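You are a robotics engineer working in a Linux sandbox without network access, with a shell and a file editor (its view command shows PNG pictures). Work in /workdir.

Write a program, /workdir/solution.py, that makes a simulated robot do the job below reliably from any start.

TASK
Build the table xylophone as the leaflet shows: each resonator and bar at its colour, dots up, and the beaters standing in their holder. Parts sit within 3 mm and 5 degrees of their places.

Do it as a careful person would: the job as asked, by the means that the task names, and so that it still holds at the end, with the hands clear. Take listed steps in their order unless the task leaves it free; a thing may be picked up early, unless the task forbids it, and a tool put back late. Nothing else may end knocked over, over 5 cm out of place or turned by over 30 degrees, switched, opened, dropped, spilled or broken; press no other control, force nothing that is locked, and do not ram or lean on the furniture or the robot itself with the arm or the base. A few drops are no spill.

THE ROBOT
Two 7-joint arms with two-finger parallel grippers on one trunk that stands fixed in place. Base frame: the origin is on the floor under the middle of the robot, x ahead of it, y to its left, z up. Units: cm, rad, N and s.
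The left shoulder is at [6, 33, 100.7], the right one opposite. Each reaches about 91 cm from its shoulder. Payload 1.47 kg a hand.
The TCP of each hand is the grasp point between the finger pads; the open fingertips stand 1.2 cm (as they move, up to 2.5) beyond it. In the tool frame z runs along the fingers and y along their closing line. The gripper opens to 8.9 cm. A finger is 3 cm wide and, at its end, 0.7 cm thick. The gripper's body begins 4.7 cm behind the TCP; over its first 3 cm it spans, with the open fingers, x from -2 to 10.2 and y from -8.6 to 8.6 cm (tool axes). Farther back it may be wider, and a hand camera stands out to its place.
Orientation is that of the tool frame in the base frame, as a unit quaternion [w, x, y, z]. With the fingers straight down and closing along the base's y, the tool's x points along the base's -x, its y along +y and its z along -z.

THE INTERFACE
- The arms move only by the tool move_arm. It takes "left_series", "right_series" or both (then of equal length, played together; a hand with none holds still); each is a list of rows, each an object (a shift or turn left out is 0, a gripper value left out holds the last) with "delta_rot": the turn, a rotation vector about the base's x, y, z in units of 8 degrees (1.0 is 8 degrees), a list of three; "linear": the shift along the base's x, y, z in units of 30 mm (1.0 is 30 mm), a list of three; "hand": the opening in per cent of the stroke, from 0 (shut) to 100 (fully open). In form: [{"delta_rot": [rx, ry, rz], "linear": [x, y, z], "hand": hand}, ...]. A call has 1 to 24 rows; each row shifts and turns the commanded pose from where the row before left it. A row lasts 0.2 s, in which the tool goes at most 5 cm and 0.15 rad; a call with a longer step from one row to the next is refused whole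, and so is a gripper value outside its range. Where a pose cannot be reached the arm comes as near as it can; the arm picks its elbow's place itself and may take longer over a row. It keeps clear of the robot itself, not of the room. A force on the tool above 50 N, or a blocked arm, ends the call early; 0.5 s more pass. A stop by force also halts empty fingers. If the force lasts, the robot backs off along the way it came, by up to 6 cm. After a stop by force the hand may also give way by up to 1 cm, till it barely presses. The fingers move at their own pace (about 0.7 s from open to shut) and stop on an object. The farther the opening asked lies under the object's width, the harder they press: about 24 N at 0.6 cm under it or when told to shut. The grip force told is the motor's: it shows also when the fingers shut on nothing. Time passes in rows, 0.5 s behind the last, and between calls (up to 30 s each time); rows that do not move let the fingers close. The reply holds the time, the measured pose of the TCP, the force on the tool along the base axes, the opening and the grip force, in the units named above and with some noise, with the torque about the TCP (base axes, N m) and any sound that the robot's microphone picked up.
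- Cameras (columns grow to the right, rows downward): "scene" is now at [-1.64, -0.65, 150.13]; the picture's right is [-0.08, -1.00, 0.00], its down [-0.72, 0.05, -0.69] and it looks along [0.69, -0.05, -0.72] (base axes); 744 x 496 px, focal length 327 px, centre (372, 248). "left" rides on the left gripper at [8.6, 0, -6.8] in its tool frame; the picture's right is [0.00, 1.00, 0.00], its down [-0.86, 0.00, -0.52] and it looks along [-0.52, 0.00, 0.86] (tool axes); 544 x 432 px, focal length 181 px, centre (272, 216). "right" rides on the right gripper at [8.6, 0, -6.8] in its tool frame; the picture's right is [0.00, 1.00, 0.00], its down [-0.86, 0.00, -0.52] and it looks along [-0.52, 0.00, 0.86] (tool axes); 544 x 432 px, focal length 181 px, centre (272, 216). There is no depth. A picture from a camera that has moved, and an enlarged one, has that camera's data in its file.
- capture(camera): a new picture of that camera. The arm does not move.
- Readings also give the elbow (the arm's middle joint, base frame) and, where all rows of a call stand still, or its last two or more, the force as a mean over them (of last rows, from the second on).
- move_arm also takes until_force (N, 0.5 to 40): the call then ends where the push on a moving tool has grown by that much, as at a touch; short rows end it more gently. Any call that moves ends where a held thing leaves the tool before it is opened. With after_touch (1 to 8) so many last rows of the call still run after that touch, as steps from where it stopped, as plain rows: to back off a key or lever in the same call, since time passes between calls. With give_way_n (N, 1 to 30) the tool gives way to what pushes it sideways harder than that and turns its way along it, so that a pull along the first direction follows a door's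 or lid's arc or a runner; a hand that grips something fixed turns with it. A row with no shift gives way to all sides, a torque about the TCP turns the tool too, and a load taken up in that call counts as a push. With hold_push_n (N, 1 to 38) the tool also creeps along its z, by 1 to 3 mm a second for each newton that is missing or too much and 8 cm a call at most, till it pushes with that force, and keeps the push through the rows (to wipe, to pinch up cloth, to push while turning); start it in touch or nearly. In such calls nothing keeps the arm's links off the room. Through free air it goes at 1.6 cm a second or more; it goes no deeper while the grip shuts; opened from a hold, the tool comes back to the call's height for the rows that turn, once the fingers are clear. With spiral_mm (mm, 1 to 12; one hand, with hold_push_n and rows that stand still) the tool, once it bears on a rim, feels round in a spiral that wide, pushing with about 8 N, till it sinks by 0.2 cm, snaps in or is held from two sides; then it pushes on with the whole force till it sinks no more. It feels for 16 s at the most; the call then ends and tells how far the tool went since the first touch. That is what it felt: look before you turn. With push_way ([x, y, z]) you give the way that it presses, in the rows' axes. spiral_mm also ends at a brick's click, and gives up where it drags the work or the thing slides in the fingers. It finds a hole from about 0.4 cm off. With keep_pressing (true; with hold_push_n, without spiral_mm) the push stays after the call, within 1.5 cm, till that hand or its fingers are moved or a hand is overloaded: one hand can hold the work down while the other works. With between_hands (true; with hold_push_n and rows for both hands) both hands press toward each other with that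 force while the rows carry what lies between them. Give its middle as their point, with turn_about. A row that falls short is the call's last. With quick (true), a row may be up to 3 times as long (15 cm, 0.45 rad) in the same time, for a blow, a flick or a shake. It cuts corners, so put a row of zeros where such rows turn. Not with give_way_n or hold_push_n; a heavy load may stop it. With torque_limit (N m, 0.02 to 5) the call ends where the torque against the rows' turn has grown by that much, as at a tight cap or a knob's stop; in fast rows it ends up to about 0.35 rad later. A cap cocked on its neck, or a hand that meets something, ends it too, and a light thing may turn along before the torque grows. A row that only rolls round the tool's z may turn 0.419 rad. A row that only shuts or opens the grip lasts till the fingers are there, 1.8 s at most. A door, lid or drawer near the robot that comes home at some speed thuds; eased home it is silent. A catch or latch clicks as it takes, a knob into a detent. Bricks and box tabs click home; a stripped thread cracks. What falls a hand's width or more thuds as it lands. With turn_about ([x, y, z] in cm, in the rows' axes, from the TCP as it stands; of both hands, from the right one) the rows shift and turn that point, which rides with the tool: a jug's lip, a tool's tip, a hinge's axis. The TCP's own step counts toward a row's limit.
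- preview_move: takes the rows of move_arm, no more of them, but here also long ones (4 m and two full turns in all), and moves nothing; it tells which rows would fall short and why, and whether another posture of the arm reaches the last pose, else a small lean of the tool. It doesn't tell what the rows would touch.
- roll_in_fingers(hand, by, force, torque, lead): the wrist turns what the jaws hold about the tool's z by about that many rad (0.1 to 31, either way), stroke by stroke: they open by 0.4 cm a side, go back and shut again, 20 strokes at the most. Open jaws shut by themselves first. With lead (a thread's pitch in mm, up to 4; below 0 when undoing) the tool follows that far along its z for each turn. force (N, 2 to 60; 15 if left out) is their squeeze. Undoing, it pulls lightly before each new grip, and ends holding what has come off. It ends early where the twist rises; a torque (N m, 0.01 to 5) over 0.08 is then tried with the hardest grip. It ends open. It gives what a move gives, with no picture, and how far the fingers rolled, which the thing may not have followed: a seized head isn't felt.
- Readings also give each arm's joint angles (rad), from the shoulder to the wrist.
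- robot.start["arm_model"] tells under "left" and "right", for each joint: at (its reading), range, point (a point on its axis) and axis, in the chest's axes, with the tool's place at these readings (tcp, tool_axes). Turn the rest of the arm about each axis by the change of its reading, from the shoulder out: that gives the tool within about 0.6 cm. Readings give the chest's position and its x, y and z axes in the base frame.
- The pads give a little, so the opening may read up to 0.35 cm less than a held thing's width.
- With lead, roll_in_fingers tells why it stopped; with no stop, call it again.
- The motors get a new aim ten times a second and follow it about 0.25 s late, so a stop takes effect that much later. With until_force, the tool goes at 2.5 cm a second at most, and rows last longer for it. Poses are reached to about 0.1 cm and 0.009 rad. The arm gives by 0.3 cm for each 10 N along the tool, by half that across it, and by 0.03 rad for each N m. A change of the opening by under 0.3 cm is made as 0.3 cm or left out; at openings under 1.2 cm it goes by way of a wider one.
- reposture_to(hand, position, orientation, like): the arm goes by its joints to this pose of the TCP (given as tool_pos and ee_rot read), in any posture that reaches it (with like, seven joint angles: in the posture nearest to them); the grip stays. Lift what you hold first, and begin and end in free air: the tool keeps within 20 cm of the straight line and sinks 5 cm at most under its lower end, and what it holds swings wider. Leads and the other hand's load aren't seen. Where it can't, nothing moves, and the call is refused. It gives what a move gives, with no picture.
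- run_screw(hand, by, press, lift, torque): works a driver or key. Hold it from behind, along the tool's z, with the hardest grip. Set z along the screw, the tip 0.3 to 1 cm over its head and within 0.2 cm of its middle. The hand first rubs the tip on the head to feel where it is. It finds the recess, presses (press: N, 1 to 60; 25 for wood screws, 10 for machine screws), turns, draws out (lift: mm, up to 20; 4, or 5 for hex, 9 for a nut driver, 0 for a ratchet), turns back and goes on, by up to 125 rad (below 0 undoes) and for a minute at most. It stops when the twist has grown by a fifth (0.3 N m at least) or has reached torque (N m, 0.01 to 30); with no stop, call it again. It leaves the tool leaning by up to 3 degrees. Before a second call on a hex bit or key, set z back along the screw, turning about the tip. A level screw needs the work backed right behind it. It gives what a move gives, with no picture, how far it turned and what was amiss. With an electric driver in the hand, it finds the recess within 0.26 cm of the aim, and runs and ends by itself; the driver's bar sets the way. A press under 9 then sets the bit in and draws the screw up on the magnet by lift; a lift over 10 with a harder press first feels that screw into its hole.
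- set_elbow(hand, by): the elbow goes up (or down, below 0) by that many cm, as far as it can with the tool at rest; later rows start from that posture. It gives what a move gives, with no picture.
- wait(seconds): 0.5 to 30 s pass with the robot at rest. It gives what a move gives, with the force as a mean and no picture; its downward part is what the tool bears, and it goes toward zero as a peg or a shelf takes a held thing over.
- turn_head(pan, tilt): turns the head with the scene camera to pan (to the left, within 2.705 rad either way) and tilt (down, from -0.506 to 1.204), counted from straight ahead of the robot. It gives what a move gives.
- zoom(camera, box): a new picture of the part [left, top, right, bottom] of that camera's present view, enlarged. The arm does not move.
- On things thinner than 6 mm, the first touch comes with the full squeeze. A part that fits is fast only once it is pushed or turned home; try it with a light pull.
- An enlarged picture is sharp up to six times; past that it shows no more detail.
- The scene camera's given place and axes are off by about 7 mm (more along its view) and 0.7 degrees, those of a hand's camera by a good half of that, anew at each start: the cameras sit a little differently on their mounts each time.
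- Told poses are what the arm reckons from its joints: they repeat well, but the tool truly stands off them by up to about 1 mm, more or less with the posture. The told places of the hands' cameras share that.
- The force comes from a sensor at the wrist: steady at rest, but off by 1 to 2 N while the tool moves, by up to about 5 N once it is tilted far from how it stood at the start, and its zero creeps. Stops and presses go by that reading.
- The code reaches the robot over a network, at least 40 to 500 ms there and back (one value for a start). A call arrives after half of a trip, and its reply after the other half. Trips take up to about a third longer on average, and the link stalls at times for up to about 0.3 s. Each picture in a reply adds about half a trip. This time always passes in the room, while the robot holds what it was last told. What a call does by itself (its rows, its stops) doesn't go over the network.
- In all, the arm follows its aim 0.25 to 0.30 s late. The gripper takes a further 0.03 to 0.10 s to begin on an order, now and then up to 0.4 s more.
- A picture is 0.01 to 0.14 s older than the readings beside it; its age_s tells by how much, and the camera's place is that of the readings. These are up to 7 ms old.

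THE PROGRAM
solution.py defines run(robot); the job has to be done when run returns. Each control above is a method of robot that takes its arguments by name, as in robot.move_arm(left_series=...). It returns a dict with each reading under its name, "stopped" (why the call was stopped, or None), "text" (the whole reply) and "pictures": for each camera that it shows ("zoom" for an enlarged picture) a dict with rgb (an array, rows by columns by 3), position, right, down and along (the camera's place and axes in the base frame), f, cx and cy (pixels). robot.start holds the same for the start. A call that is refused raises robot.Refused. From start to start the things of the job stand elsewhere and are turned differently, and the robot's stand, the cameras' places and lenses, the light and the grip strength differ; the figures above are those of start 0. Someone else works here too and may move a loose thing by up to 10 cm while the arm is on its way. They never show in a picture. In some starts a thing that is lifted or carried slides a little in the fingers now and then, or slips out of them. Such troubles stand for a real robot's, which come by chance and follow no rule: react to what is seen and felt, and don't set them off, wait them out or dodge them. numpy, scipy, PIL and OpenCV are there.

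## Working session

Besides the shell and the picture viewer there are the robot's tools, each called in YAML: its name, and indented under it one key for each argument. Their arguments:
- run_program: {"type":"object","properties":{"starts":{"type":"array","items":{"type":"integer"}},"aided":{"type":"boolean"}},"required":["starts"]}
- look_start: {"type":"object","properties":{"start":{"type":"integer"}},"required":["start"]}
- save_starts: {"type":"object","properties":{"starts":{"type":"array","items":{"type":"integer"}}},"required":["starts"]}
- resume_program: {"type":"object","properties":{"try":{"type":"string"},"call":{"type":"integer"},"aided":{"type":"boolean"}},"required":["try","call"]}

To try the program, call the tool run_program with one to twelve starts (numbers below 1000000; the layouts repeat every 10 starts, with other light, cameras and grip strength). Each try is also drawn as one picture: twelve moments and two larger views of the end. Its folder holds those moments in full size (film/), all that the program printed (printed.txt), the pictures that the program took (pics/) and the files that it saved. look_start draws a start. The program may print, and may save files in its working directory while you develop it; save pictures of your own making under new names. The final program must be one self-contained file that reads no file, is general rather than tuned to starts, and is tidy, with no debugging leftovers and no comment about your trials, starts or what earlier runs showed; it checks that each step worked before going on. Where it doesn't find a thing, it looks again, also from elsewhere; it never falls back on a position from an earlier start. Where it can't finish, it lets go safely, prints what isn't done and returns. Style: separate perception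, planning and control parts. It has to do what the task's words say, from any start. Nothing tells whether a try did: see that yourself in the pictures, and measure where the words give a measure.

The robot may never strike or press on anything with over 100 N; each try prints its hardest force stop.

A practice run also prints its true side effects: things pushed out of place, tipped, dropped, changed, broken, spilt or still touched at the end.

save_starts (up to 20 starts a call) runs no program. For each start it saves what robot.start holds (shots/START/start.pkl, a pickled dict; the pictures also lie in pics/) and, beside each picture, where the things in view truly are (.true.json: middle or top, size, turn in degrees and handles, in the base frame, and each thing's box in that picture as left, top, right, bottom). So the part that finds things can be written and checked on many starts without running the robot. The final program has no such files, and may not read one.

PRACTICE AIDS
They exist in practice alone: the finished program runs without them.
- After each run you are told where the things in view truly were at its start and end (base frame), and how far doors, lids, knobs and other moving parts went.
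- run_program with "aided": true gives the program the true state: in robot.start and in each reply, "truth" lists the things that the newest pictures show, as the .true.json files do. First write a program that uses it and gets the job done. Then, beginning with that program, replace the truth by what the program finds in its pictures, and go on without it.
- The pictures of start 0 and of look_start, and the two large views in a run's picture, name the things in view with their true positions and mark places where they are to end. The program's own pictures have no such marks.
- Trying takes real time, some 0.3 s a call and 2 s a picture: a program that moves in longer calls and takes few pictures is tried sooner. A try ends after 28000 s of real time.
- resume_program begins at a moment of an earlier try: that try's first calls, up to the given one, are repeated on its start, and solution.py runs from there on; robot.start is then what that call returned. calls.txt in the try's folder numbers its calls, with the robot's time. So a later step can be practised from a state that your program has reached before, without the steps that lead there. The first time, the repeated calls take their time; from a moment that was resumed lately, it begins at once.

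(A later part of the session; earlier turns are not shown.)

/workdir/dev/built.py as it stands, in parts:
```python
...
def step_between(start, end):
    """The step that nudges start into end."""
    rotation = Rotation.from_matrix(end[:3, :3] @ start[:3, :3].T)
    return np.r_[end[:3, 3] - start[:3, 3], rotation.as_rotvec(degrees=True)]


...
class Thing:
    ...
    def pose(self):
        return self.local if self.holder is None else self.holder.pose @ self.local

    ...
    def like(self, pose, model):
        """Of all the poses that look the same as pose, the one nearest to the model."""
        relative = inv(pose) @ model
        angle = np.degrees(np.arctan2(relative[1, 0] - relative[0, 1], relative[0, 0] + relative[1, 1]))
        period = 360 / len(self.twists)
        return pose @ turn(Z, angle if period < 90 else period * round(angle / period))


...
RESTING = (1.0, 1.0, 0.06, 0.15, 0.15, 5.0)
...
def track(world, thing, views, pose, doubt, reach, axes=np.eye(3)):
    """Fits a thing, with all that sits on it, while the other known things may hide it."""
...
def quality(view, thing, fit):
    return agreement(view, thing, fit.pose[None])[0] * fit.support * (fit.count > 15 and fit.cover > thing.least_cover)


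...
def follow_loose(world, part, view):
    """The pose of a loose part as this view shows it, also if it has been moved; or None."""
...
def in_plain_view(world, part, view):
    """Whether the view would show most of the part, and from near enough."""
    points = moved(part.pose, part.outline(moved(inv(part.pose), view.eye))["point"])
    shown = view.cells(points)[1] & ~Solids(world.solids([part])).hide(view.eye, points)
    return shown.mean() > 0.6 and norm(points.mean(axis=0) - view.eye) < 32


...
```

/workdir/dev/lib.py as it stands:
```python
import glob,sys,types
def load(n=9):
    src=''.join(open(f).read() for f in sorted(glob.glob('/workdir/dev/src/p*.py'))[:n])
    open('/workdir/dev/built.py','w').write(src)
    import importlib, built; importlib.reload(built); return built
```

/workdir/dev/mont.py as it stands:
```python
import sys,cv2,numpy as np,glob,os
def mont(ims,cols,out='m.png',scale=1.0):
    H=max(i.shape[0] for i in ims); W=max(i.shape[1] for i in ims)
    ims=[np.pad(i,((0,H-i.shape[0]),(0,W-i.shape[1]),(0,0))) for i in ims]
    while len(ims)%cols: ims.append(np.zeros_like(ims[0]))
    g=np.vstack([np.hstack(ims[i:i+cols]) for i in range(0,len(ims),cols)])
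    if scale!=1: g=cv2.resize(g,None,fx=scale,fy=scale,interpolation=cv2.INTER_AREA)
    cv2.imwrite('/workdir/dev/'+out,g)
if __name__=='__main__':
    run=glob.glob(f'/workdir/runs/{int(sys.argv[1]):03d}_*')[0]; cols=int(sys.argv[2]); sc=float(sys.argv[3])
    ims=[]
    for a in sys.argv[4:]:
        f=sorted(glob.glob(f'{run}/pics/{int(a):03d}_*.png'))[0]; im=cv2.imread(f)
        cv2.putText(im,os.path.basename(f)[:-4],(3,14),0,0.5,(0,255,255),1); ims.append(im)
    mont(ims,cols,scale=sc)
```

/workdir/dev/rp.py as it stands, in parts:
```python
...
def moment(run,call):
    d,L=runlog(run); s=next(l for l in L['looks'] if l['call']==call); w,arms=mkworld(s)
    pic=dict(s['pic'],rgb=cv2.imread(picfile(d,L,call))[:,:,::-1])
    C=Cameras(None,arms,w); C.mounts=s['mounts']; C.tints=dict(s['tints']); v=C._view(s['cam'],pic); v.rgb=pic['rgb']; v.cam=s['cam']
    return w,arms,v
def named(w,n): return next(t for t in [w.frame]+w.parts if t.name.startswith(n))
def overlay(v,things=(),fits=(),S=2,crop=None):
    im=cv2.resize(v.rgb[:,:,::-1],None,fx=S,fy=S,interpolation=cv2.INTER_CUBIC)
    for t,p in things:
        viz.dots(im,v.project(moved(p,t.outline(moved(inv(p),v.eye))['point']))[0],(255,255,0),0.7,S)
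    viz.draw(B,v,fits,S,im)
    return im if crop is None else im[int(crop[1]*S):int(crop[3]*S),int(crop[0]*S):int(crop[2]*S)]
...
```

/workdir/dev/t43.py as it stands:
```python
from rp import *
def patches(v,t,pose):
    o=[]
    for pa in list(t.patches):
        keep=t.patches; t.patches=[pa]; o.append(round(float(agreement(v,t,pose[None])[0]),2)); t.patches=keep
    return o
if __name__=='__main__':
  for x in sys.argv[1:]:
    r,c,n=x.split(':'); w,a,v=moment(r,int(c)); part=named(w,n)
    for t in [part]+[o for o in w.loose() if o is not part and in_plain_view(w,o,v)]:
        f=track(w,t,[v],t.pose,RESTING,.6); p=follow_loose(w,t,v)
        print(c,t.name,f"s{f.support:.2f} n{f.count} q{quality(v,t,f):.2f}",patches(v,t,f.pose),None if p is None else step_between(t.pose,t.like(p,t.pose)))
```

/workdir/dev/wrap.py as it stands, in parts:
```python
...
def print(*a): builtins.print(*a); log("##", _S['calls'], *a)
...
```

```bash
cd /workdir/runs; grep -E "^(==|##|--)|SLID|follow_loose.* s0\.[0-5]" 028_start57/out.txt | cut -c1-170 | head -90
```

```text
== 27 cpu13 red resonator left c0.3/0.0  pick [ 57.33 -32.08  83.66] az-48.2 p50.0 r0.0 o5.0 place [77.86 17.7  86.39] az-20.3 p50.0 r0.0
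== 46 cpu14 orange resonator left c0.5/0.0  pick [54.6  33.12 82.76] az-5.1 p50.0 r0.0 o5.0 place [77.92 13.55 86.73] az-20.3 p49.9 r0.0
== 68 cpu15 yellow resonator right c0.4/0.0  pick [ 53.84 -44.62  81.95] az-6.7 p50.0 r-0.0 o5.0 place [78.06  8.5  86.45] az39.7 p49.9 r-0.0
== 92 cpu16 green resonator left c0.6/0.0  pick [56.18 45.47 81.54] az0.9 p50.0 r0.0 o5.0 place [77.98  5.39 86.4 ] az-40.5 p49.9 r0.1
       SLID [ 0.21 -0.03 -0.03  0.    0.03 -0.  ]
== 115 cpu17 teal resonator left c0.4/0.0  pick [ 59.74 -24.44  80.86] az-38.9 p50.0 r-0.0 o5.0 place [78.02  1.19 86.47] az-40.4 p50.0 r0.1
== 135 cpu18 blue resonator left c0.5/0.0  pick [57.2  39.08 80.26] az-3.8 p50.0 r0.0 o5.0 place [78.03 -2.98 86.49] az-40.5 p49.9 r0.1
== 156 cpu19 purple resonator right c0.4/0.0  pick [ 63.29 -39.46  79.73] az-0.8 p50.0 r-0.0 o5.0 place [78.01 -8.3  86.48] az39.5 p49.8 r0.1
== 177 cpu20 pink resonator right c0.3/0.0  pick [57.07 22.17 79.46] az45.3 p50.0 r-0.0 o5.0 place [ 77.93 -12.47  86.48] az39.7 p49.7 r-0.1
== 196 cpu20 pin rail 1 left c0.4/0.0  pick [51.31 -3.03 78.6 ] az0.5 p58.0 r-0.0 o6.2 place [82.63  2.8  88.17] az-3.4 p57.8 r0.1
## 208 Trying again: the left arm didn't get through: stopped in row 8 (left hand): the held thing left the tool; the commanded pose is now the measured one.
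-- 222 exam pin rail 1 [55.35 -1.87 73.95] z[ 0. -0.  1.] -> [55.32 -1.93 74.03] z[ 0. -0.  1.]  2s
-- 230 exam pin rail 2 [59.01  0.03 74.74] z[ 1.   -0.07 -0.  ] -> [59.   -0.33 74.76] z[ 1.   -0.07 -0.  ]  3s
== 230 cpu31 pin rail 1 left c0.4/0.0  pick [54.56 -1.9  78.68] az-3.2 p57.9 r-0.1 o6.2 place [82.6   2.75 88.1 ] az-3.5 p57.9 r0.1
       follow_loose pin rail 2 [ 0.14 -0.1   0.03  0.    0.01  0.07] s0.31 n30
== 251 cpu33 pin rail 2 right c4.5/4.0 STAGE pick [62.25 -4.76 76.59] az-3.6 p4.0 r-0.0 o6.2 place [ 56.42 -22.21  78.32] az-0.0 p72.0 r0.0
## 258 Trying again: things aren't where they were.
-- 272 exam pin rail 2 [58.98 -0.74 74.75] z[ 1.   -0.06  0.  ] -> [59.01 -0.33 74.79] z[ 1.   -0.07 -0.  ]  4s
== 272 cpu43 pin rail 2 left c4.9/4.0 STAGE pick [62.27 -4.75 76.63] az-4.6 p4.0 r0.1 o6.2 place [ 56.42 -22.21  78.32] az-0.0 p72.0 r0.0
       follow_loose pin rail 2 [ 0.01  0.05  0.02 -0.03 -0.02 -0.09] s0.56 n130
## 279 Trying again: things aren't where they were.
-- 293 exam pin rail 2 [59.02  0.03 74.74] z[ 1.   -0.06 -0.  ] -> [59.   -0.1  74.82] z[ 1.   -0.07 -0.  ]  4s
== 293 cpu55 pin rail 2 right c4.5/4.0 STAGE pick [62.25 -4.52 76.66] az-4.0 p4.0 r0.0 o6.2 place [ 56.42 -22.21  78.32] az-0.0 p72.0 r0.0
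## 299 Trying again: things aren't where they were.
-- 313 exam pin rail 2 [58.97 -0.74 74.75] z[ 1.   -0.06  0.  ] -> [58.99 -0.32 74.78] z[ 1.   -0.07 -0.  ]  3s
== 313 cpu66 pin rail 2 right c4.5/4.0 STAGE pick [62.24 -4.74 76.62] az-4.7 p4.0 r0.1 o6.2 place [ 56.42 -22.21  78.32] az-0.0 p72.0 r0.0
## 319 Trying again: things aren't where they were.
-- 333 exam pin rail 2 [59.03  0.02 74.74] z[ 1.   -0.06 -0.  ] -> [59.01 -0.34 74.79] z[ 1.   -0.07 -0.  ]  3s
== 333 cpu77 pin rail 2 right c4.5/4.0 STAGE pick [62.26 -4.76 76.63] az-4.6 p4.0 r0.1 o6.2 place [ 56.42 -22.21  78.32] az-0.0 p72.0 r0.0
## 339 Trying again: things aren't where they were.
-- 353 exam pin rail 2 [59.02  0.02 74.74] z[ 1.   -0.06 -0.  ] -> [58.99 -0.29 74.81] z[ 1.   -0.06 -0.  ]  4s
== 353 cpu89 pin rail 2 right c4.5/4.0 STAGE pick [62.25 -4.72 76.65] az-4.9 p4.0 r0.1 o6.2 place [ 56.42 -22.21  78.32] az-0.0 p72.0 r0.0
## 359 Trying again: things aren't where they were.
-- 373 exam pin rail 2 [59.03  0.02 74.74] z[ 1.   -0.06 -0.  ] -> [58.99 -0.32 74.78] z[ 1.   -0.07 -0.  ]  3s
== 373 cpu100 pin rail 2 right c4.5/4.0 STAGE pick [62.25 -4.75 76.62] az-4.6 p4.0 r0.1 o6.2 place [ 56.42 -22.21  78.32] az-0.0 p72.0 r0.0
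## 379 Trying again: things aren't where they were.
-- 393 exam pin rail 2 [59.   -0.36 74.74] z[ 1.   -0.06 -0.  ] -> [59.01 -0.34 74.76] z[ 1.   -0.07 -0.  ]  3s
== 393 cpu112 pin rail 2 right c4.5/4.0 STAGE pick [62.26 -4.76 76.6 ] az-3.7 p4.0 r-0.0 o6.2 place [ 56.42 -22.21  78.32] az-0.0 p72.0 r0.0
## 399 Trying again: things aren't where they were.
-- 413 exam pin rail 2 [59.02  0.03 74.75] z[ 1.   -0.06 -0.  ] -> [59.13 -0.32 75.14] z[ 0.95 -0.07 -0.31] LEAN 3s
== 413 cpu123 pin rail 2 left c0.0/0.0 STAGEDRAG pick [59.79 -0.29 78.75] az-30.0 p35.0 r0.0 o0 place [57.26  1.33 78.75] az-30.0 p35.0 r0.0
       follow_loose pin rail 2 [ 0.03  0.07  0.03  0.   -0.01  0.34] s0.49 n76
## 418 Trying again: things aren't where they were.
-- 432 exam pin rail 2 [59.03  0.02 74.74] z[ 1.   -0.06 -0.  ] -> [58.96 -0.84 74.82] z[ 1.   -0.06 -0.  ]  3s
== 432 cpu131 pin rail 2 left c3.2/2.0 STAGE pick [62.49 -1.07 76.66] az-3.4 p4.0 r-0.0 o6.2 place [ 56.42 -24.    78.32] az-0.0 p72.0 r0.0
## 443 Trying again: the fingers didn't get the pin rail 2.
== 450 cpu135 pin rail 2 right c4.5/4.0 STAGE pick [62.42 -4.82 76.66] az-3.8 p4.0 r0.0 o6.2 place [ 56.42 -22.21  78.32] az-0.0 p72.0 r0.0
## 453 Trying again: things aren't where they were.
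-- 467 exam pin rail 2 [58.66  1.03 74.75] z[ 1.   -0.05 -0.  ] -> [58.83  1.38 74.8 ] z[ 1.   -0.05 -0.  ]  3s
== 467 cpu143 pin rail 2 right c4.7/4.0 STAGE pick [62.15 -2.99 76.63] az-2.9 p4.0 r0.0 o6.2 place [ 56.42 -22.21  78.32] az-0.0 p72.0 r0.0
## 474 Trying again: things aren't where they were.
-- 488 exam pin rail 2 [58.66  1.03 74.75] z[ 1.   -0.05 -0.  ] -> [58.82  1.36 74.79] z[ 1.   -0.05 -0.  ]  3s
== 488 cpu152 pin rail 2 left c5.2/4.0 STAGE pick [62.15 -3.01 76.63] az-2.7 p4.0 r-0.0 o6.2 place [ 56.42 -22.21  78.32] az-0.0 p72.0 r0.0
       follow_loose pin rail 2 [-0.17  0.09 -0.02 -0.04  0.   -0.05] s0.34 n50
-- 519 exam pin rail 2 [ 56.7  -18.03  73.95] z[ 0. -0.  1.] -> [ 56.7  -18.1   74.06] z[ 0. -0.  1.]  2s
== 519 cpu159 pin rail 2 right c0.3/0.0  pick [ 55.95 -18.12  78.71] az0.2 p57.9 r-0.2 o6.2 place [73.05  2.73 88.1 ] az2.6 p58.3 r0.1
== 544 cpu163 beater 1 left c2.7/1.4 STAGE pick [64.86 11.66 77.37] az-76.0 p33.2 r-15.0 o2.4 place [ 57.41 -23.85  77.71] az-60.0 p30.0 r0.0
== 564 cpu165 beater 2 right c1.8/0.3 STAGE pick [ 66.23 -18.45  76.88] az86.0 p42.0 r-0.0 o3.2 place [57.21  1.17 77.09] az60.0 p42.0 r0.0
== 584 cpu166 red bar left c0.4/0.1  pick [71.83 26.3  77.02] az-1.9 p55.9 r-0.0 o4.5 place [76.02 17.4  88.46] az0.1 p55.8 r0.0
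## 596 Trying again: the left arm didn't get through: stopped in row 1 (left hand): the held thing left the tool; the commanded pose is now the measured one.
-- 610 exam red bar [74.36 26.04 75.34] z[0. 0. 1.] -> [74.36 26.01 75.43] z[0. 0. 1.]  1s
== 610 cpu168 red bar left c0.6/0.4  pick [70.17 26.21 77.15] az-2.6 p55.9 r0.0 o4.5 place [74.53 17.4  88.41] az-0.1 p56.1 r0.1
== 630 cpu169 orange bar right c1.1/0.1  pick [ 74.56 -38.35  77.  ] az-6.4 p55.9 r-0.0 o4.5 place [76.05 13.18 88.47] az0.1 p56.0 r0.1
== 651 cpu170 yellow bar left c0.5/0.0  pick [70.43 38.61 77.05] az-9.4 p56.0 r0.0 o4.5 place [77.48  9.03 88.54] az0.3 p55.9 r-0.1
== 672 cpu171 green bar right c0.6/0.0  pick [ 71.92 -25.94  76.95] az3.1 p55.9 r0.0 o4.5 place [77.5   4.86 88.61] az0.3 p55.9 r-0.1
== 691 cpu172 teal bar right c0.7/0.0  pick [ 72.98 -49.28  76.99] az8.4 p55.9 r-0.0 o4.5 place [77.46  0.67 88.62] az0.4 p55.7 r-0.0
== 711 cpu174 blue bar left c0.6/0.0  pick [73.73 32.08 77.02] az-0.3 p55.9 r0.0 o4.5 place [77.46 -3.43 88.69] az0.2 p55.5 r0.2
== 730 cpu175 purple bar left c0.6/0.0  pick [69.37 48.53 77.03] az1.5 p56.0 r0.1 o4.5 place [77.45 -7.53 88.83] az-0.1 p55.7 r0.5
== 750 cpu176 pink bar right c0.5/0.0  pick [ 74.45 -31.92  77.  ] az4.1 p55.9 r0.0 o4.5 place [ 77.42 -11.73  88.88] az-0.1 p55.6 r0.5
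== 779 cpu177 beater 1 right c1.5/0.0  pick [ 56.95 -23.42  76.97] az-59.2 p42.0 r-0.3 o3.2 place [ 80.07 -19.02  87.47] az22.0 p45.5 r-0.1
== 809 cpu178 beater 2 right c1.1/0.0  pick [59.67  5.32 76.93] az59.1 p41.9 r0.5 o3.2 place [ 72.79 -18.93  87.18] az14.3 p45.6 r-0.4
## 840 The xylophone is built.
```

```bash
cd /workdir/runs; grep -E "^(==|##|--)|SLID|follow_loose.* s0\.[0-5]" 028_start59/out.txt | cut -c1-170 | head -60
```

```text
== 27 cpu14 red resonator left c0.3/0.0  pick [ 56.25 -30.74  83.73] az-45.8 p50.0 r0.0 o5.0 place [79.1  16.97 86.45] az-20.1 p50.0 r0.0
== 47 cpu15 orange resonator left c0.4/0.0  pick [55.68 33.1  82.83] az-10.8 p50.0 r0.0 o5.0 place [79.82 13.07 86.4 ] az-30.0 p50.0 r-0.0
== 69 cpu16 yellow resonator right c0.8/0.2  pick [ 53.11 -44.49  81.87] az-9.5 p58.0 r-0.0 o5.0 place [80.41  7.76 86.24] az40.0 p58.0 r-0.0
== 93 cpu16 green resonator left c0.4/0.0  pick [62.2  31.1  81.62] az-7.9 p50.0 r0.0 o5.0 place [81.46  4.8  86.48] az-40.1 p49.9 r0.1
## 105 Trying again: the left arm didn't get through: stopped in row 5 (left hand): the held thing left the tool; the commanded pose is now the measured one.
-- 141 exam green resonator [63.08 22.72 75.83] z[ 0.12 -0.99  0.07] -> [63.16 22.81 75.78] z[ 0.16 -0.99  0.07]  1s
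== 141 cpu22 green resonator left c2.3/0.5 STAGE pick [62.15 29.16 77.23] az-81.0 p29.1 r-0.0 o5.0 place [55.68 33.86 77.39] az-100.0 p29.1 r-0.0
== 158 cpu23 green resonator right c1.7/0.2  pick [54.37 26.53 77.01] az80.2 p27.9 r0.2 o3.9 place [81.3   3.54 86.27] az50.1 p57.9 r-0.1
       follow_loose pink resonator [ 0.29  0.05  0.    0.   -0.   -0.  ] s0.01 n1
## 163 Trying again: things aren't where they were.
-- 177 exam pink resonator [57.44 15.82 78.02] z[0. 0. 1.] -> [57.4  16.   78.01] z[ 0. -0.  1.]  1s
== 177 cpu29 green resonator right c1.5/0.2  pick [54.44 26.35 76.98] az80.7 p27.9 r0.2 o5.0 place [81.03  3.7  86.95] az29.9 p57.9 r0.0
## 182 Trying again: things aren't where they were.
-- 196 exam blue resonator [53.42 39.25 78.82] z[0. 0. 1.] -> [53.29 39.4  78.82] z[0. 0. 1.]  1s
== 196 cpu32 green resonator right c1.6/0.2  pick [54.45 26.34 76.95] az80.4 p27.9 r0.2 o5.0 place [80.91  4.08 87.55] az9.9 p57.9 r0.1
## 201 Trying again: things aren't where they were.
-- 215 exam blue resonator [53.42 39.25 78.82] z[0. 0. 1.] -> [53.3  39.4  78.86] z[ 0. -0.  1.]  1s
== 215 cpu35 green resonator right c1.3/0.2 STAGE pick [54.43 26.37 76.95] az80.1 p27.9 r0.2 o5.0 place [57.11 28.93 81.58] az70.0 p58.0 r0.0
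## 220 Trying again: things aren't where they were.
-- 234 exam blue resonator [53.42 39.25 78.82] z[0. 0. 1.] -> [53.29 39.4  78.82] z[ 0. -0.  1.]  1s
== 234 cpu38 green resonator right c1.3/0.6 STAGE pick [54.66 27.62 77.47] az80.5 p45.1 r-0.2 o5.0 place [56.15 28.87 80.36] az40.0 p40.9 r0.0
== 253 cpu39 green resonator left c0.4/0.0  pick [56.93 30.36 81.71] az-11.0 p50.0 r-0.0 o5.0 place [81.37  4.82 86.51] az-40.1 p50.0 r0.1
## 265 Trying again: the left arm didn't get through: stopped in row 5 (left hand): the held thing left the tool; the commanded pose is now the measured one.
-- 279 exam green resonator [56.34 25.09 75.83] z[-0.31 -0.95  0.07] -> [56.35 25.3  75.74] z[-0.3  -0.95  0.07]  1s
== 279 cpu42 green resonator right c1.4/0.2  pick [55.96 24.09 76.97] az72.3 p27.9 r0.0 o5.0 place [81.3   3.4  86.35] az49.9 p57.9 r-0.0
== 302 cpu43 teal resonator left c0.3/0.0  pick [ 53.89 -22.08  80.92] az-44.4 p50.0 r0.0 o5.0 place [82.2   0.68 86.45] az-40.0 p50.0 r0.1
== 324 cpu44 blue resonator left c0.6/0.0  pick [52.64 39.29 80.32] az-0.7 p50.0 r0.0 o5.0 place [82.74 -3.48 86.43] az-29.9 p50.0 r0.0
== 345 cpu44 purple resonator right c0.5/0.0  pick [ 52.66 -37.86  79.83] az8.5 p50.0 r-0.0 o5.0 place [83.56 -8.58 86.68] az40.0 p49.9 r0.1
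== 366 cpu45 pink resonator right c0.5/0.0  pick [56.72 15.44 79.57] az36.7 p50.0 r-0.0 o5.0 place [ 84.27 -12.73  87.05] az30.0 p50.0 r-0.0
== 386 cpu47 pin rail 1 left c1.1/0.0  pick [53.23  0.37 78.68] az6.8 p57.9 r-0.0 o6.2 place [86.32  2.92 88.2 ] az7.0 p57.9 r-0.0
== 412 cpu48 pin rail 2 right c0.3/0.0  pick [59.69 -3.83 78.67] az-1.3 p57.9 r0.0 o6.2 place [76.96  1.36 88.1 ] az13.0 p58.1 r0.0
== 431 cpu50 beater 1 left c2.8/1.1 STAGE pick [66.   11.17 77.33] az-74.5 p30.7 r-7.5 o3.2 place [59.86  5.89 77.6 ] az40.0 p30.0 r0.0
       follow_loose beater 2 [ 0.01 -0.13 -0.01 -0.01 -0.01 -0.25] s0.57 n56
== 452 cpu52 beater 2 right c1.7/0.4 STAGE pick [ 65.8  -13.56  77.12] az90.7 p41.9 r-0.0 o3.2 place [ 61.77 -18.27  77.36] az20.0 p42.0 r0.0
== 472 cpu53 red bar left c0.5/0.1  pick [72.5  25.88 77.09] az-0.2 p56.0 r-0.0 o4.5 place [77.25 16.26 88.51] az9.9 p56.1 r-0.0
== 493 cpu54 orange bar right c0.9/0.1  pick [ 71.59 -38.88  77.1 ] az4.6 p55.9 r-0.0 o4.5 place [77.97 12.27 88.42] az10.0 p56.1 r-0.1
       SLID [ 0.05  0.04 -0.29  0.    2.13  0.06]
== 513 cpu55 yellow bar left c0.6/0.0  pick [74.76 38.34 77.02] az-2.6 p55.8 r0.0 o4.5 place [80.17  8.26 88.55] az9.9 p55.9 r-0.1
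== 535 cpu56 green bar right c0.5/0.0  pick [ 72.51 -26.21  77.09] az6.3 p55.9 r0.0 o4.5 place [80.87  4.29 88.48] az10.1 p56.0 r-0.2
== 555 cpu57 teal bar right c0.6/0.0  pick [ 72.44 -48.53  77.06] az8.5 p55.9 r-0.1 o4.5 place [81.61  0.02 88.63] az10.0 p55.8 r-0.2
== 574 cpu58 blue bar left c1.2/0.1  pick [73.54 31.84 76.97] az4.1 p55.9 r-0.0 o4.5 place [80.82 -4.32 88.65] az9.9 p55.9 r0.1
       SLID [ 0.07 -0.02 -0.3  -0.01  2.37 -0.12]
== 598 cpu59 purple bar left c2.5/0.6  pick [69.69 51.16 76.85] az-28.7 p62.0 r0.1 o4.5 place [79.8  -8.55 88.47] az9.8 p62.0 r0.2
== 622 cpu60 pink bar right c0.5/0.0  pick [ 69.78 -31.92  77.06] az-1.6 p55.9 r0.0 o4.5 place [ 83.73 -12.11  88.74] az9.5 p56.1 r0.4
== 648 cpu61 beater 1 right c1.2/0.2  pick [57.57  3.92 76.95] az40.5 p41.9 r-0.3 o3.2 place [ 87.33 -18.13  89.98] az9.6 p45.9 r-0.3
       SLID [-0.03 -0.21 -0.05  0.03  0.02  0.  ]
== 674 cpu62 beater 2 right c1.1/0.0  pick [ 61.71 -18.29  77.03] az19.6 p42.0 r0.4 o3.2 place [ 80.07 -19.35  87.71] az9.0 p45.5 r-0.5
       SLID [ 0.   -0.21 -0.    0.17 -0.12  0.  ]
## 705 The xylophone is built.
```

```bash
cd /workdir/dev; cat rp.py; cat t47.py; sed -n '/^== 251/,/^## 258/p;/^== 272/,/^## 279/p;/^== 293/,/^## 299/p;/^== 432/,/^## 453/p' ../runs/028_start57/out.txt | cut -c1-160;  sed -n '/^== 158/,/^## 163/p;/^== 177/,/^## 182/p' ../runs/028_start59/out.txt | cut -c1-160
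```

```text
import lib; B=lib.load(); from built import *
import pickle,glob,sys,time,viz
from mont import mont
np.set_printoptions(precision=2,suppress=True,linewidth=200)
class FA:
    def __init__(s,read,hand):
        s.hand=hand; s.pose=shift(*read[hand+'_tool_pos']); s.pose[:3,:3]=Rotation.from_quat(np.roll(read[hand+'_ee_rot'],-1)).as_matrix(); s.width=read[hand+'_width']
_c={}
def runlog(run):
    d=glob.glob(f'/workdir/runs/{run}*')[0]
    if d not in _c: _c[d]=pickle.load(open(d+'/log.pkl','rb'))
    return d,_c[d]
def mkworld(s):
    w=World(); arms={h:FA(s['read'],h) for h in HANDS}; w.table_height=s['h']
    for t,(l,h) in zip([w.frame]+w.parts,s['things']): t.local=l; t.holder=None if h is None else w.frame if h=='frame' else arms[h]
    w.seated.update({w.parts[i]:x for i,x in s['seated'].items()}); return w,arms
def picfile(d,L,call):
    f=sorted(glob.glob(f'{d}/pics/*.png'),key=lambda p:int(p.split('/')[-1].split('_')[0]))
    i=[l['call'] for l in L['looks']].index(call); p=f[i-len(L['looks'])]
    import json; j=json.load(open(p[:-3]+'json')); assert np.allclose(j['position'],L['looks'][i]['pic']['position'],atol=.02),(len(f),len(L['looks']))
    return p
def moment(run,call):
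    d,L=runlog(run); s=next(l for l in L['looks'] if l['call']==call); w,arms=mkworld(s)
    pic=dict(s['pic'],rgb=cv2.imread(picfile(d,L,call))[:,:,::-1])
    C=Cameras(None,arms,w); C.mounts=s['mounts']; C.tints=dict(s['tints']); v=C._view(s['cam'],pic); v.rgb=pic['rgb']; v.cam=s['cam']
    return w,arms,v
def named(w,n): return next(t for t in [w.frame]+w.parts if t.name.startswith(n))
def overlay(v,things=(),fits=(),S=2,crop=None):
    im=cv2.resize(v.rgb[:,:,::-1],None,fx=S,fy=S,interpolation=cv2.INTER_CUBIC)
    for t,p in things:
        viz.dots(im,v.project(moved(p,t.outline(moved(inv(p),v.eye))['point']))[0],(255,255,0),0.7,S)
    viz.draw(B,v,fits,S,im)
    return im if crop is None else im[int(crop[1]*S):int(crop[3]*S),int(crop[0]*S):int(crop[2]*S)]
if __name__=='__main__':
    # rp.py RUN COLS SCALE crop|- calls...
    crop=None if sys.argv[4]=='-' else list(map(int,sys.argv[4].split(','))); ims=[]
    for c in sys.argv[5:]:
        w,a,v=moment(sys.argv[1],int(c)); im=overlay(v,[(t,t.pose) for t in w.parts if t.local is not None and t.holder in a.values()],S=float(sys.argv[3]),crop=crop).copy()
        cv2.putText(im,c,(3,14),0,0.5,(0,255,255),1); ims.append(im)
    mont(ims,int(sys.argv[2]))
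# false alarms of watch: t47.py RUN...
from rp import *
import os
from t43 import patches
tot=0; low=0
for r in sys.argv[1:]:
  for d in sorted(glob.glob(f'/workdir/runs/{r}*')):
    run=d.split('/')[-1]; d,L=runlog(run)
    lines=open(d+'/out.txt').read().split('\n'); calls=[]
    for i,l in enumerate(lines):
        if l.startswith('== ') and 'resonator' in l:
            c=next((int(x.split()[0]) for x in lines[i:i+14] if ' look ' in x),None)
            if c: calls.append(c)
    for c in calls:
        w,a,v=moment(run,c)
        for t in [o for o in w.loose() if isinstance(o,Resonator) and in_plain_view(w,o,v)]:
            f=track(w,t,[v],t.pose,RESTING,.6); q=quality(v,t,f); tot+=1
            if q>0.55: continue
            low+=1; p=follow_loose(w,t,v); g=None if p is None else gap_between(t.like(p,t.pose),t.pose)
            if q>0.3 or g is not None: print(run,c,t.name[:6],f"z{t.pose[2,2]:.1f} s{f.support:.2f} q{q:.2f}",patches(v,t,f.pose)[4:7],None if g is None else np.round(g,1))
print(tot,low)
== 251 cpu33 pin rail 2 right c4.5/4.0 STAGE pick [62.25 -4.76 76.59] az-3.6 p4.0 r-0.0 o6.2 place [ 56.42 -22.21  78.32] az-0.0 p72.0 r0.0
 252 t437 move l n13 [ 60.04   3.14 105.78] az-3.5 p58.2 r0.8 w6.19 F[0.0, -1.2, 1.1]   
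 253 t441 repo l n0 [ 38.02  55.96 108.03] az-0.1 p45.0 r-0.0 w6.19 F[0.1, -0.8, 0.5]   
 254 t444 repo r n0 [ 60.04  -4.79 105.95] az-1.8 p3.8 r-0.1 w8.89 F[0.9, -0.7, 0.0]   
 255 t446 move r n9 [62.2  -4.76 85.6 ] az-3.4 p4.2 r-0.0 w6.16 F[1.0, -0.5, 0.0]   
 256 look right
       follow_loose pin rail 2 [ 0.09 -0.12  0.02 -0.02  0.01  0.09] s0.67 n191
 257 t449 move r n6 [62.28 -4.84 79.07] az-3.4 p4.2 r-0.0 w6.16 F[1.0, -0.6, 0.3]   
 258 look right
       follow_loose pin rail 2 [-0.    0.04 -0.03  0.01  0.02 -0.08] s0.64 n159
## 258 Trying again: things aren't where they were.
== 272 cpu43 pin rail 2 left c4.9/4.0 STAGE pick [62.27 -4.75 76.63] az-4.6 p4.0 r0.1 o6.2 place [ 56.42 -22.21  78.32] az-0.0 p72.0 r0.0
 273 t478 move r n6 [ 46.15 -12.44 106.02] az40.6 p49.8 r0.2 w8.89 F[1.1, -0.6, 0.4]   
 274 t480 repo r n0 [ 37.94 -56.01 108.06] az0.0 p45.0 r-0.2 w8.89 F[0.9, -0.4, 0.4]   
 275 t483 repo l n0 [ 60.03  -4.78 105.88] az-3.6 p3.7 r-0.0 w6.19 F[0.0, 0.3, -0.5]   
 276 t486 move l n9 [62.26 -4.69 85.61] az-3.3 p4.4 r-0.0 w6.19 F[0.1, 0.0, -0.3]   
 277 look left
       follow_loose pin rail 2 [ 0.16 -0.11  0.05  0.02  0.02  0.17] s0.63 n177
 278 t489 move l n6 [62.37 -4.84 79.22] az-3.3 p4.4 r-0.0 w6.19 F[0.0, -0.1, -0.2]   
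 279 look left
       follow_loose pin rail 2 [ 0.01  0.05  0.02 -0.03 -0.02 -0.09] s0.56 n130
## 279 Trying again: things aren't where they were.
== 293 cpu55 pin rail 2 right c4.5/4.0 STAGE pick [62.25 -4.52 76.66] az-4.0 p4.0 r0.0 o6.2 place [ 56.42 -22.21  78.32] az-0.0 p72.0 r0.0
 294 t518 move r n6 [ 46.08 -11.69 105.98] az39.7 p49.9 r0.2 w8.89 F[1.0, -0.9, -0.1]   
 295 t521 repo r n0 [ 60.05  -4.55 105.97] az-1.9 p3.8 r-0.1 w8.89 F[1.0, -0.6, 0.4]   
 296 t524 move r n9 [62.24 -4.51 85.6 ] az-6.5 p4.3 r0.2 w6.16 F[1.3, -1.0, 0.1]   
 297 look right
       follow_loose pin rail 2 [ 0.13 -0.37 -0.01 -0.03  0.01  0.15] s0.65 n189
 298 t527 move r n6 [62.39 -4.84 79.12] az-4.9 p4.2 r0.1 w6.16 F[1.2, -0.8, 0.2]   
 299 look right
       follow_loose pin rail 2 [-0.03  0.05 -0.07 -0.01  0.01 -0.03] s0.62 n157
## 299 Trying again: things aren't where they were.
== 432 cpu131 pin rail 2 left c3.2/2.0 STAGE pick [62.49 -1.07 76.66] az-3.4 p4.0 r-0.0 o6.2 place [ 56.42 -24.    78.32] az-0.0 p72.0 r0.0
 433 t783 move r n6 [ 46.04 -11.69 105.95] az39.9 p49.8 r0.2 w8.89 F[1.2, -0.5, 0.1]   
 434 t785 repo r n0 [ 38.03 -56.08 107.98] az0.1 p45.2 r-0.1 w8.89 F[1.3, -0.6, 0.0]   
 435 t788 repo l n0 [ 59.98  -1.11 105.93] az-3.5 p4.0 r-0.0 w0.0 F[0.1, 0.2, 0.0]   
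 436 t791 move l n9 [62.47 -1.01 85.62] az-3.5 p4.0 r-0.0 w6.19 F[-0.2, 0.1, 0.4]   
 437 look left
       follow_loose pin rail 2 [ 0.25  0.4   0.05 -0.01  0.01  0.01] s0.67 n187
 438 t793 move l n6 [62.72 -0.62 79.22] az-3.5 p4.0 r-0.0 w6.19 F[0.1, 0.2, 0.3]   
 439 look left
       follow_loose pin rail 2 [-0.05  0.04 -0.05 -0.02  0.02  0.03] s0.69 n162
 440 t795 move l n2 [62.72 -0.62 79.14] az-3.5 p4.0 r-0.0 w6.19 F[0.2, 0.0, 0.1]   
 441 t798 move l n8 [62.66 -0.56 76.82] az-1.8 p4.1 r-0.1 w6.24 F[-0.2, 0.6, 2.6] G  
 442 t799 move l n1 [62.68 -0.68 77.13] az-3.2 p4.4 r-0.0 w3.69 F[-0.3, 0.3, 6.5]   
 443 t801 move l n1 [62.71 -0.7  77.1 ] az-1.7 p4.4 r-0.1 w6.24 F[0.0, 0.3, 0.1]   
## 443 Trying again: the fingers didn't get the pin rail 2.
 444 t804 move l n13 [ 59.95  -0.66 106.03] az-1.8 p4.4 r-0.1 w6.24 F[-0.1, 0.4, 0.1]   
 445 t807 repo l n0 [ 38.    55.98 108.01] az-0.2 p45.0 r0.1 w6.24 F[0.1, -0.7, 1.1]   
 447 look scene
 448 look scene
 449 look scene
 450 look scene
       follow_frame frame [ 0.    0.   -0.01 -0.06 -0.32 -0.01] s0.90 n1184
== 450 cpu135 pin rail 2 right c4.5/4.0 STAGE pick [62.42 -4.82 76.66] az-3.8 p4.0 r0.0 o6.2 place [ 56.42 -22.21  78.32] az-0.0 p72.0 r0.0
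 451 t815 repo r n0 [ 60.04  -4.84 105.93] az-1.9 p3.8 r-0.1 w8.89 F[1.1, -1.2, 0.4]   
 452 t817 move r n9 [62.33 -4.77 85.69] az-4.8 p4.1 r0.1 w6.16 F[1.2, -0.9, 0.0]   
 453 look right
       follow_loose pin rail 2 [-0.4   0.47  0.01 -0.04  0.02  0.96] s0.70 n151
## 453 Trying again: things aren't where they were.
== 158 cpu23 green resonator right c1.7/0.2  pick [54.37 26.53 77.01] az80.2 p27.9 r0.2 o3.9 place [81.3   3.54 86.27] az50.1 p57.9 r-0.1
 159 t258 move l n12 [ 55.68  33.91 106.  ] az-100.2 p29.8 r-0.2 w4.99 F[-0.1, -0.2, 0.1]   
 160 t260 repo l n0 [ 37.99  56.07 107.98] az-0.1 p44.9 r-0.0 w4.99 F[0.1, 0.3, -0.3]   
 161 t265 repo r n0 [ 54.36  26.51 106.03] az80.2 p27.9 r0.2 w3.89 F[0.1, 0.1, -0.3]   
 162 t268 move r n9 [54.45 26.59 86.  ] az80.1 p27.8 r0.4 w3.89 F[0.1, -0.1, -0.4]   
 163 look right
       follow_loose green resonator [ 0.06 -0.18 -0.03  0.02  0.03  0.46] s0.90 n98
       follow_loose pink resonator [ 0.29  0.05  0.    0.   -0.   -0.  ] s0.01 n1
## 163 Trying again: things aren't where they were.
== 177 cpu29 green resonator right c1.5/0.2  pick [54.44 26.35 76.98] az80.7 p27.9 r0.2 o5.0 place [81.03  3.7  86.95] az29.9 p57.9 r0.0
 178 t292 move l n6 [ 43.59   4.18 106.07] az39.6 p49.9 r0.2 w8.88 F[-0.1, 0.2, -0.7]   
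 179 t296 repo l n0 [ 38.    56.04 108.04] az0.1 p44.9 r-0.1 w8.88 F[0.0, -0.2, -0.1]   
 180 t300 repo r n0 [ 54.39  26.39 106.03] az80.9 p27.8 r0.3 w3.89 F[0.0, 0.0, 0.0]   
 181 t303 move r n9 [54.5  26.31 85.95] az81.1 p27.9 r0.4 w4.99 F[-0.2, 0.4, -0.5]   
 182 look right
       follow_loose green resonator [ 0.02 -0.02 -0.02  0.01 -0.03 -0.32] s0.94 n102
## 182 Trying again: things aren't where they were.
```

```bash
cd /workdir/dev; cat t43.py; cat > t50.py <<'E'
from rp import *
from t43 import patches
ims=[]
for a in sys.argv[1:]:
    run,c,n=a.split(':'); w,arms,v=moment(run,int(c)); t=named(w,n)
    f=track(w,t,[v],t.pose,RESTING,.6); p=follow_loose(w,t,v)
    print(a,'z',t.pose[:3,2],f"s{f.support:.2f} n{f.count} cover{f.cover:.2f} q{quality(v,t,f):.2f}",patches(v,t,f.pose),None if p is None else step_between(t.pose,t.like(p,t.pose)), in_plain_view(w,t,v))
    ims.append(overlay(v,[(t,t.pose)],S=1.3))
mont(ims,2)
E
OMP_NUM_THREADS=1 python3 t50.py "028_start57:256:pin rail 2" "028_start57:258:pin rail 2" "028_start59:163:pink res" "028_start59:182:blue res"
```

```text
from rp import *
def patches(v,t,pose):
    o=[]
    for pa in list(t.patches):
        keep=t.patches; t.patches=[pa]; o.append(round(float(agreement(v,t,pose[None])[0]),2)); t.patches=keep
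    return o
if __name__=='__main__':
  for x in sys.argv[1:]:
    r,c,n=x.split(':'); w,a,v=moment(r,int(c)); part=named(w,n)
    for t in [part]+[o for o in w.loose() if o is not part and in_plain_view(w,o,v)]:
        f=track(w,t,[v],t.pose,RESTING,.6); p=follow_loose(w,t,v)
        print(c,t.name,f"s{f.support:.2f} n{f.count} q{quality(v,t,f):.2f}",patches(v,t,f.pose),None if p is None else step_between(t.pose,t.like(p,t.pose)))
028_start57:256:pin rail 2 z [ 1.   -0.07 -0.  ] s0.67 n191 cover0.62 q0.51 [0.73, 0.43, 1.03, 0.0, 1.03, 0.0] [ 0.09 -0.12  0.02 -0.02  0.01  0.09] True
028_start57:258:pin rail 2 z [ 1.   -0.06 -0.  ] s0.64 n159 cover0.56 q0.41 [0.67, 0.35, 0.8, 0.0, 0.97, 0.0] None True
028_start59:163:pink res z [ 0. -0.  1.] s0.01 n1 cover0.01 q0.00 [0.09, 1.03, 0.03, 0.03, 1.01, 1.03, 0.0] [ -2.72  -4.94  -2.17 -79.5  -22.28   0.01] True
028_start59:182:blue res z [0. 0. 1.] s0.72 n79 cover0.72 q0.38 [0.92, 0.04, 0.92, 0.92, 0.79, 0.98, 0.0] [  -0.18    7.22   -4.79 -173.02   49.53    0.01] True
```

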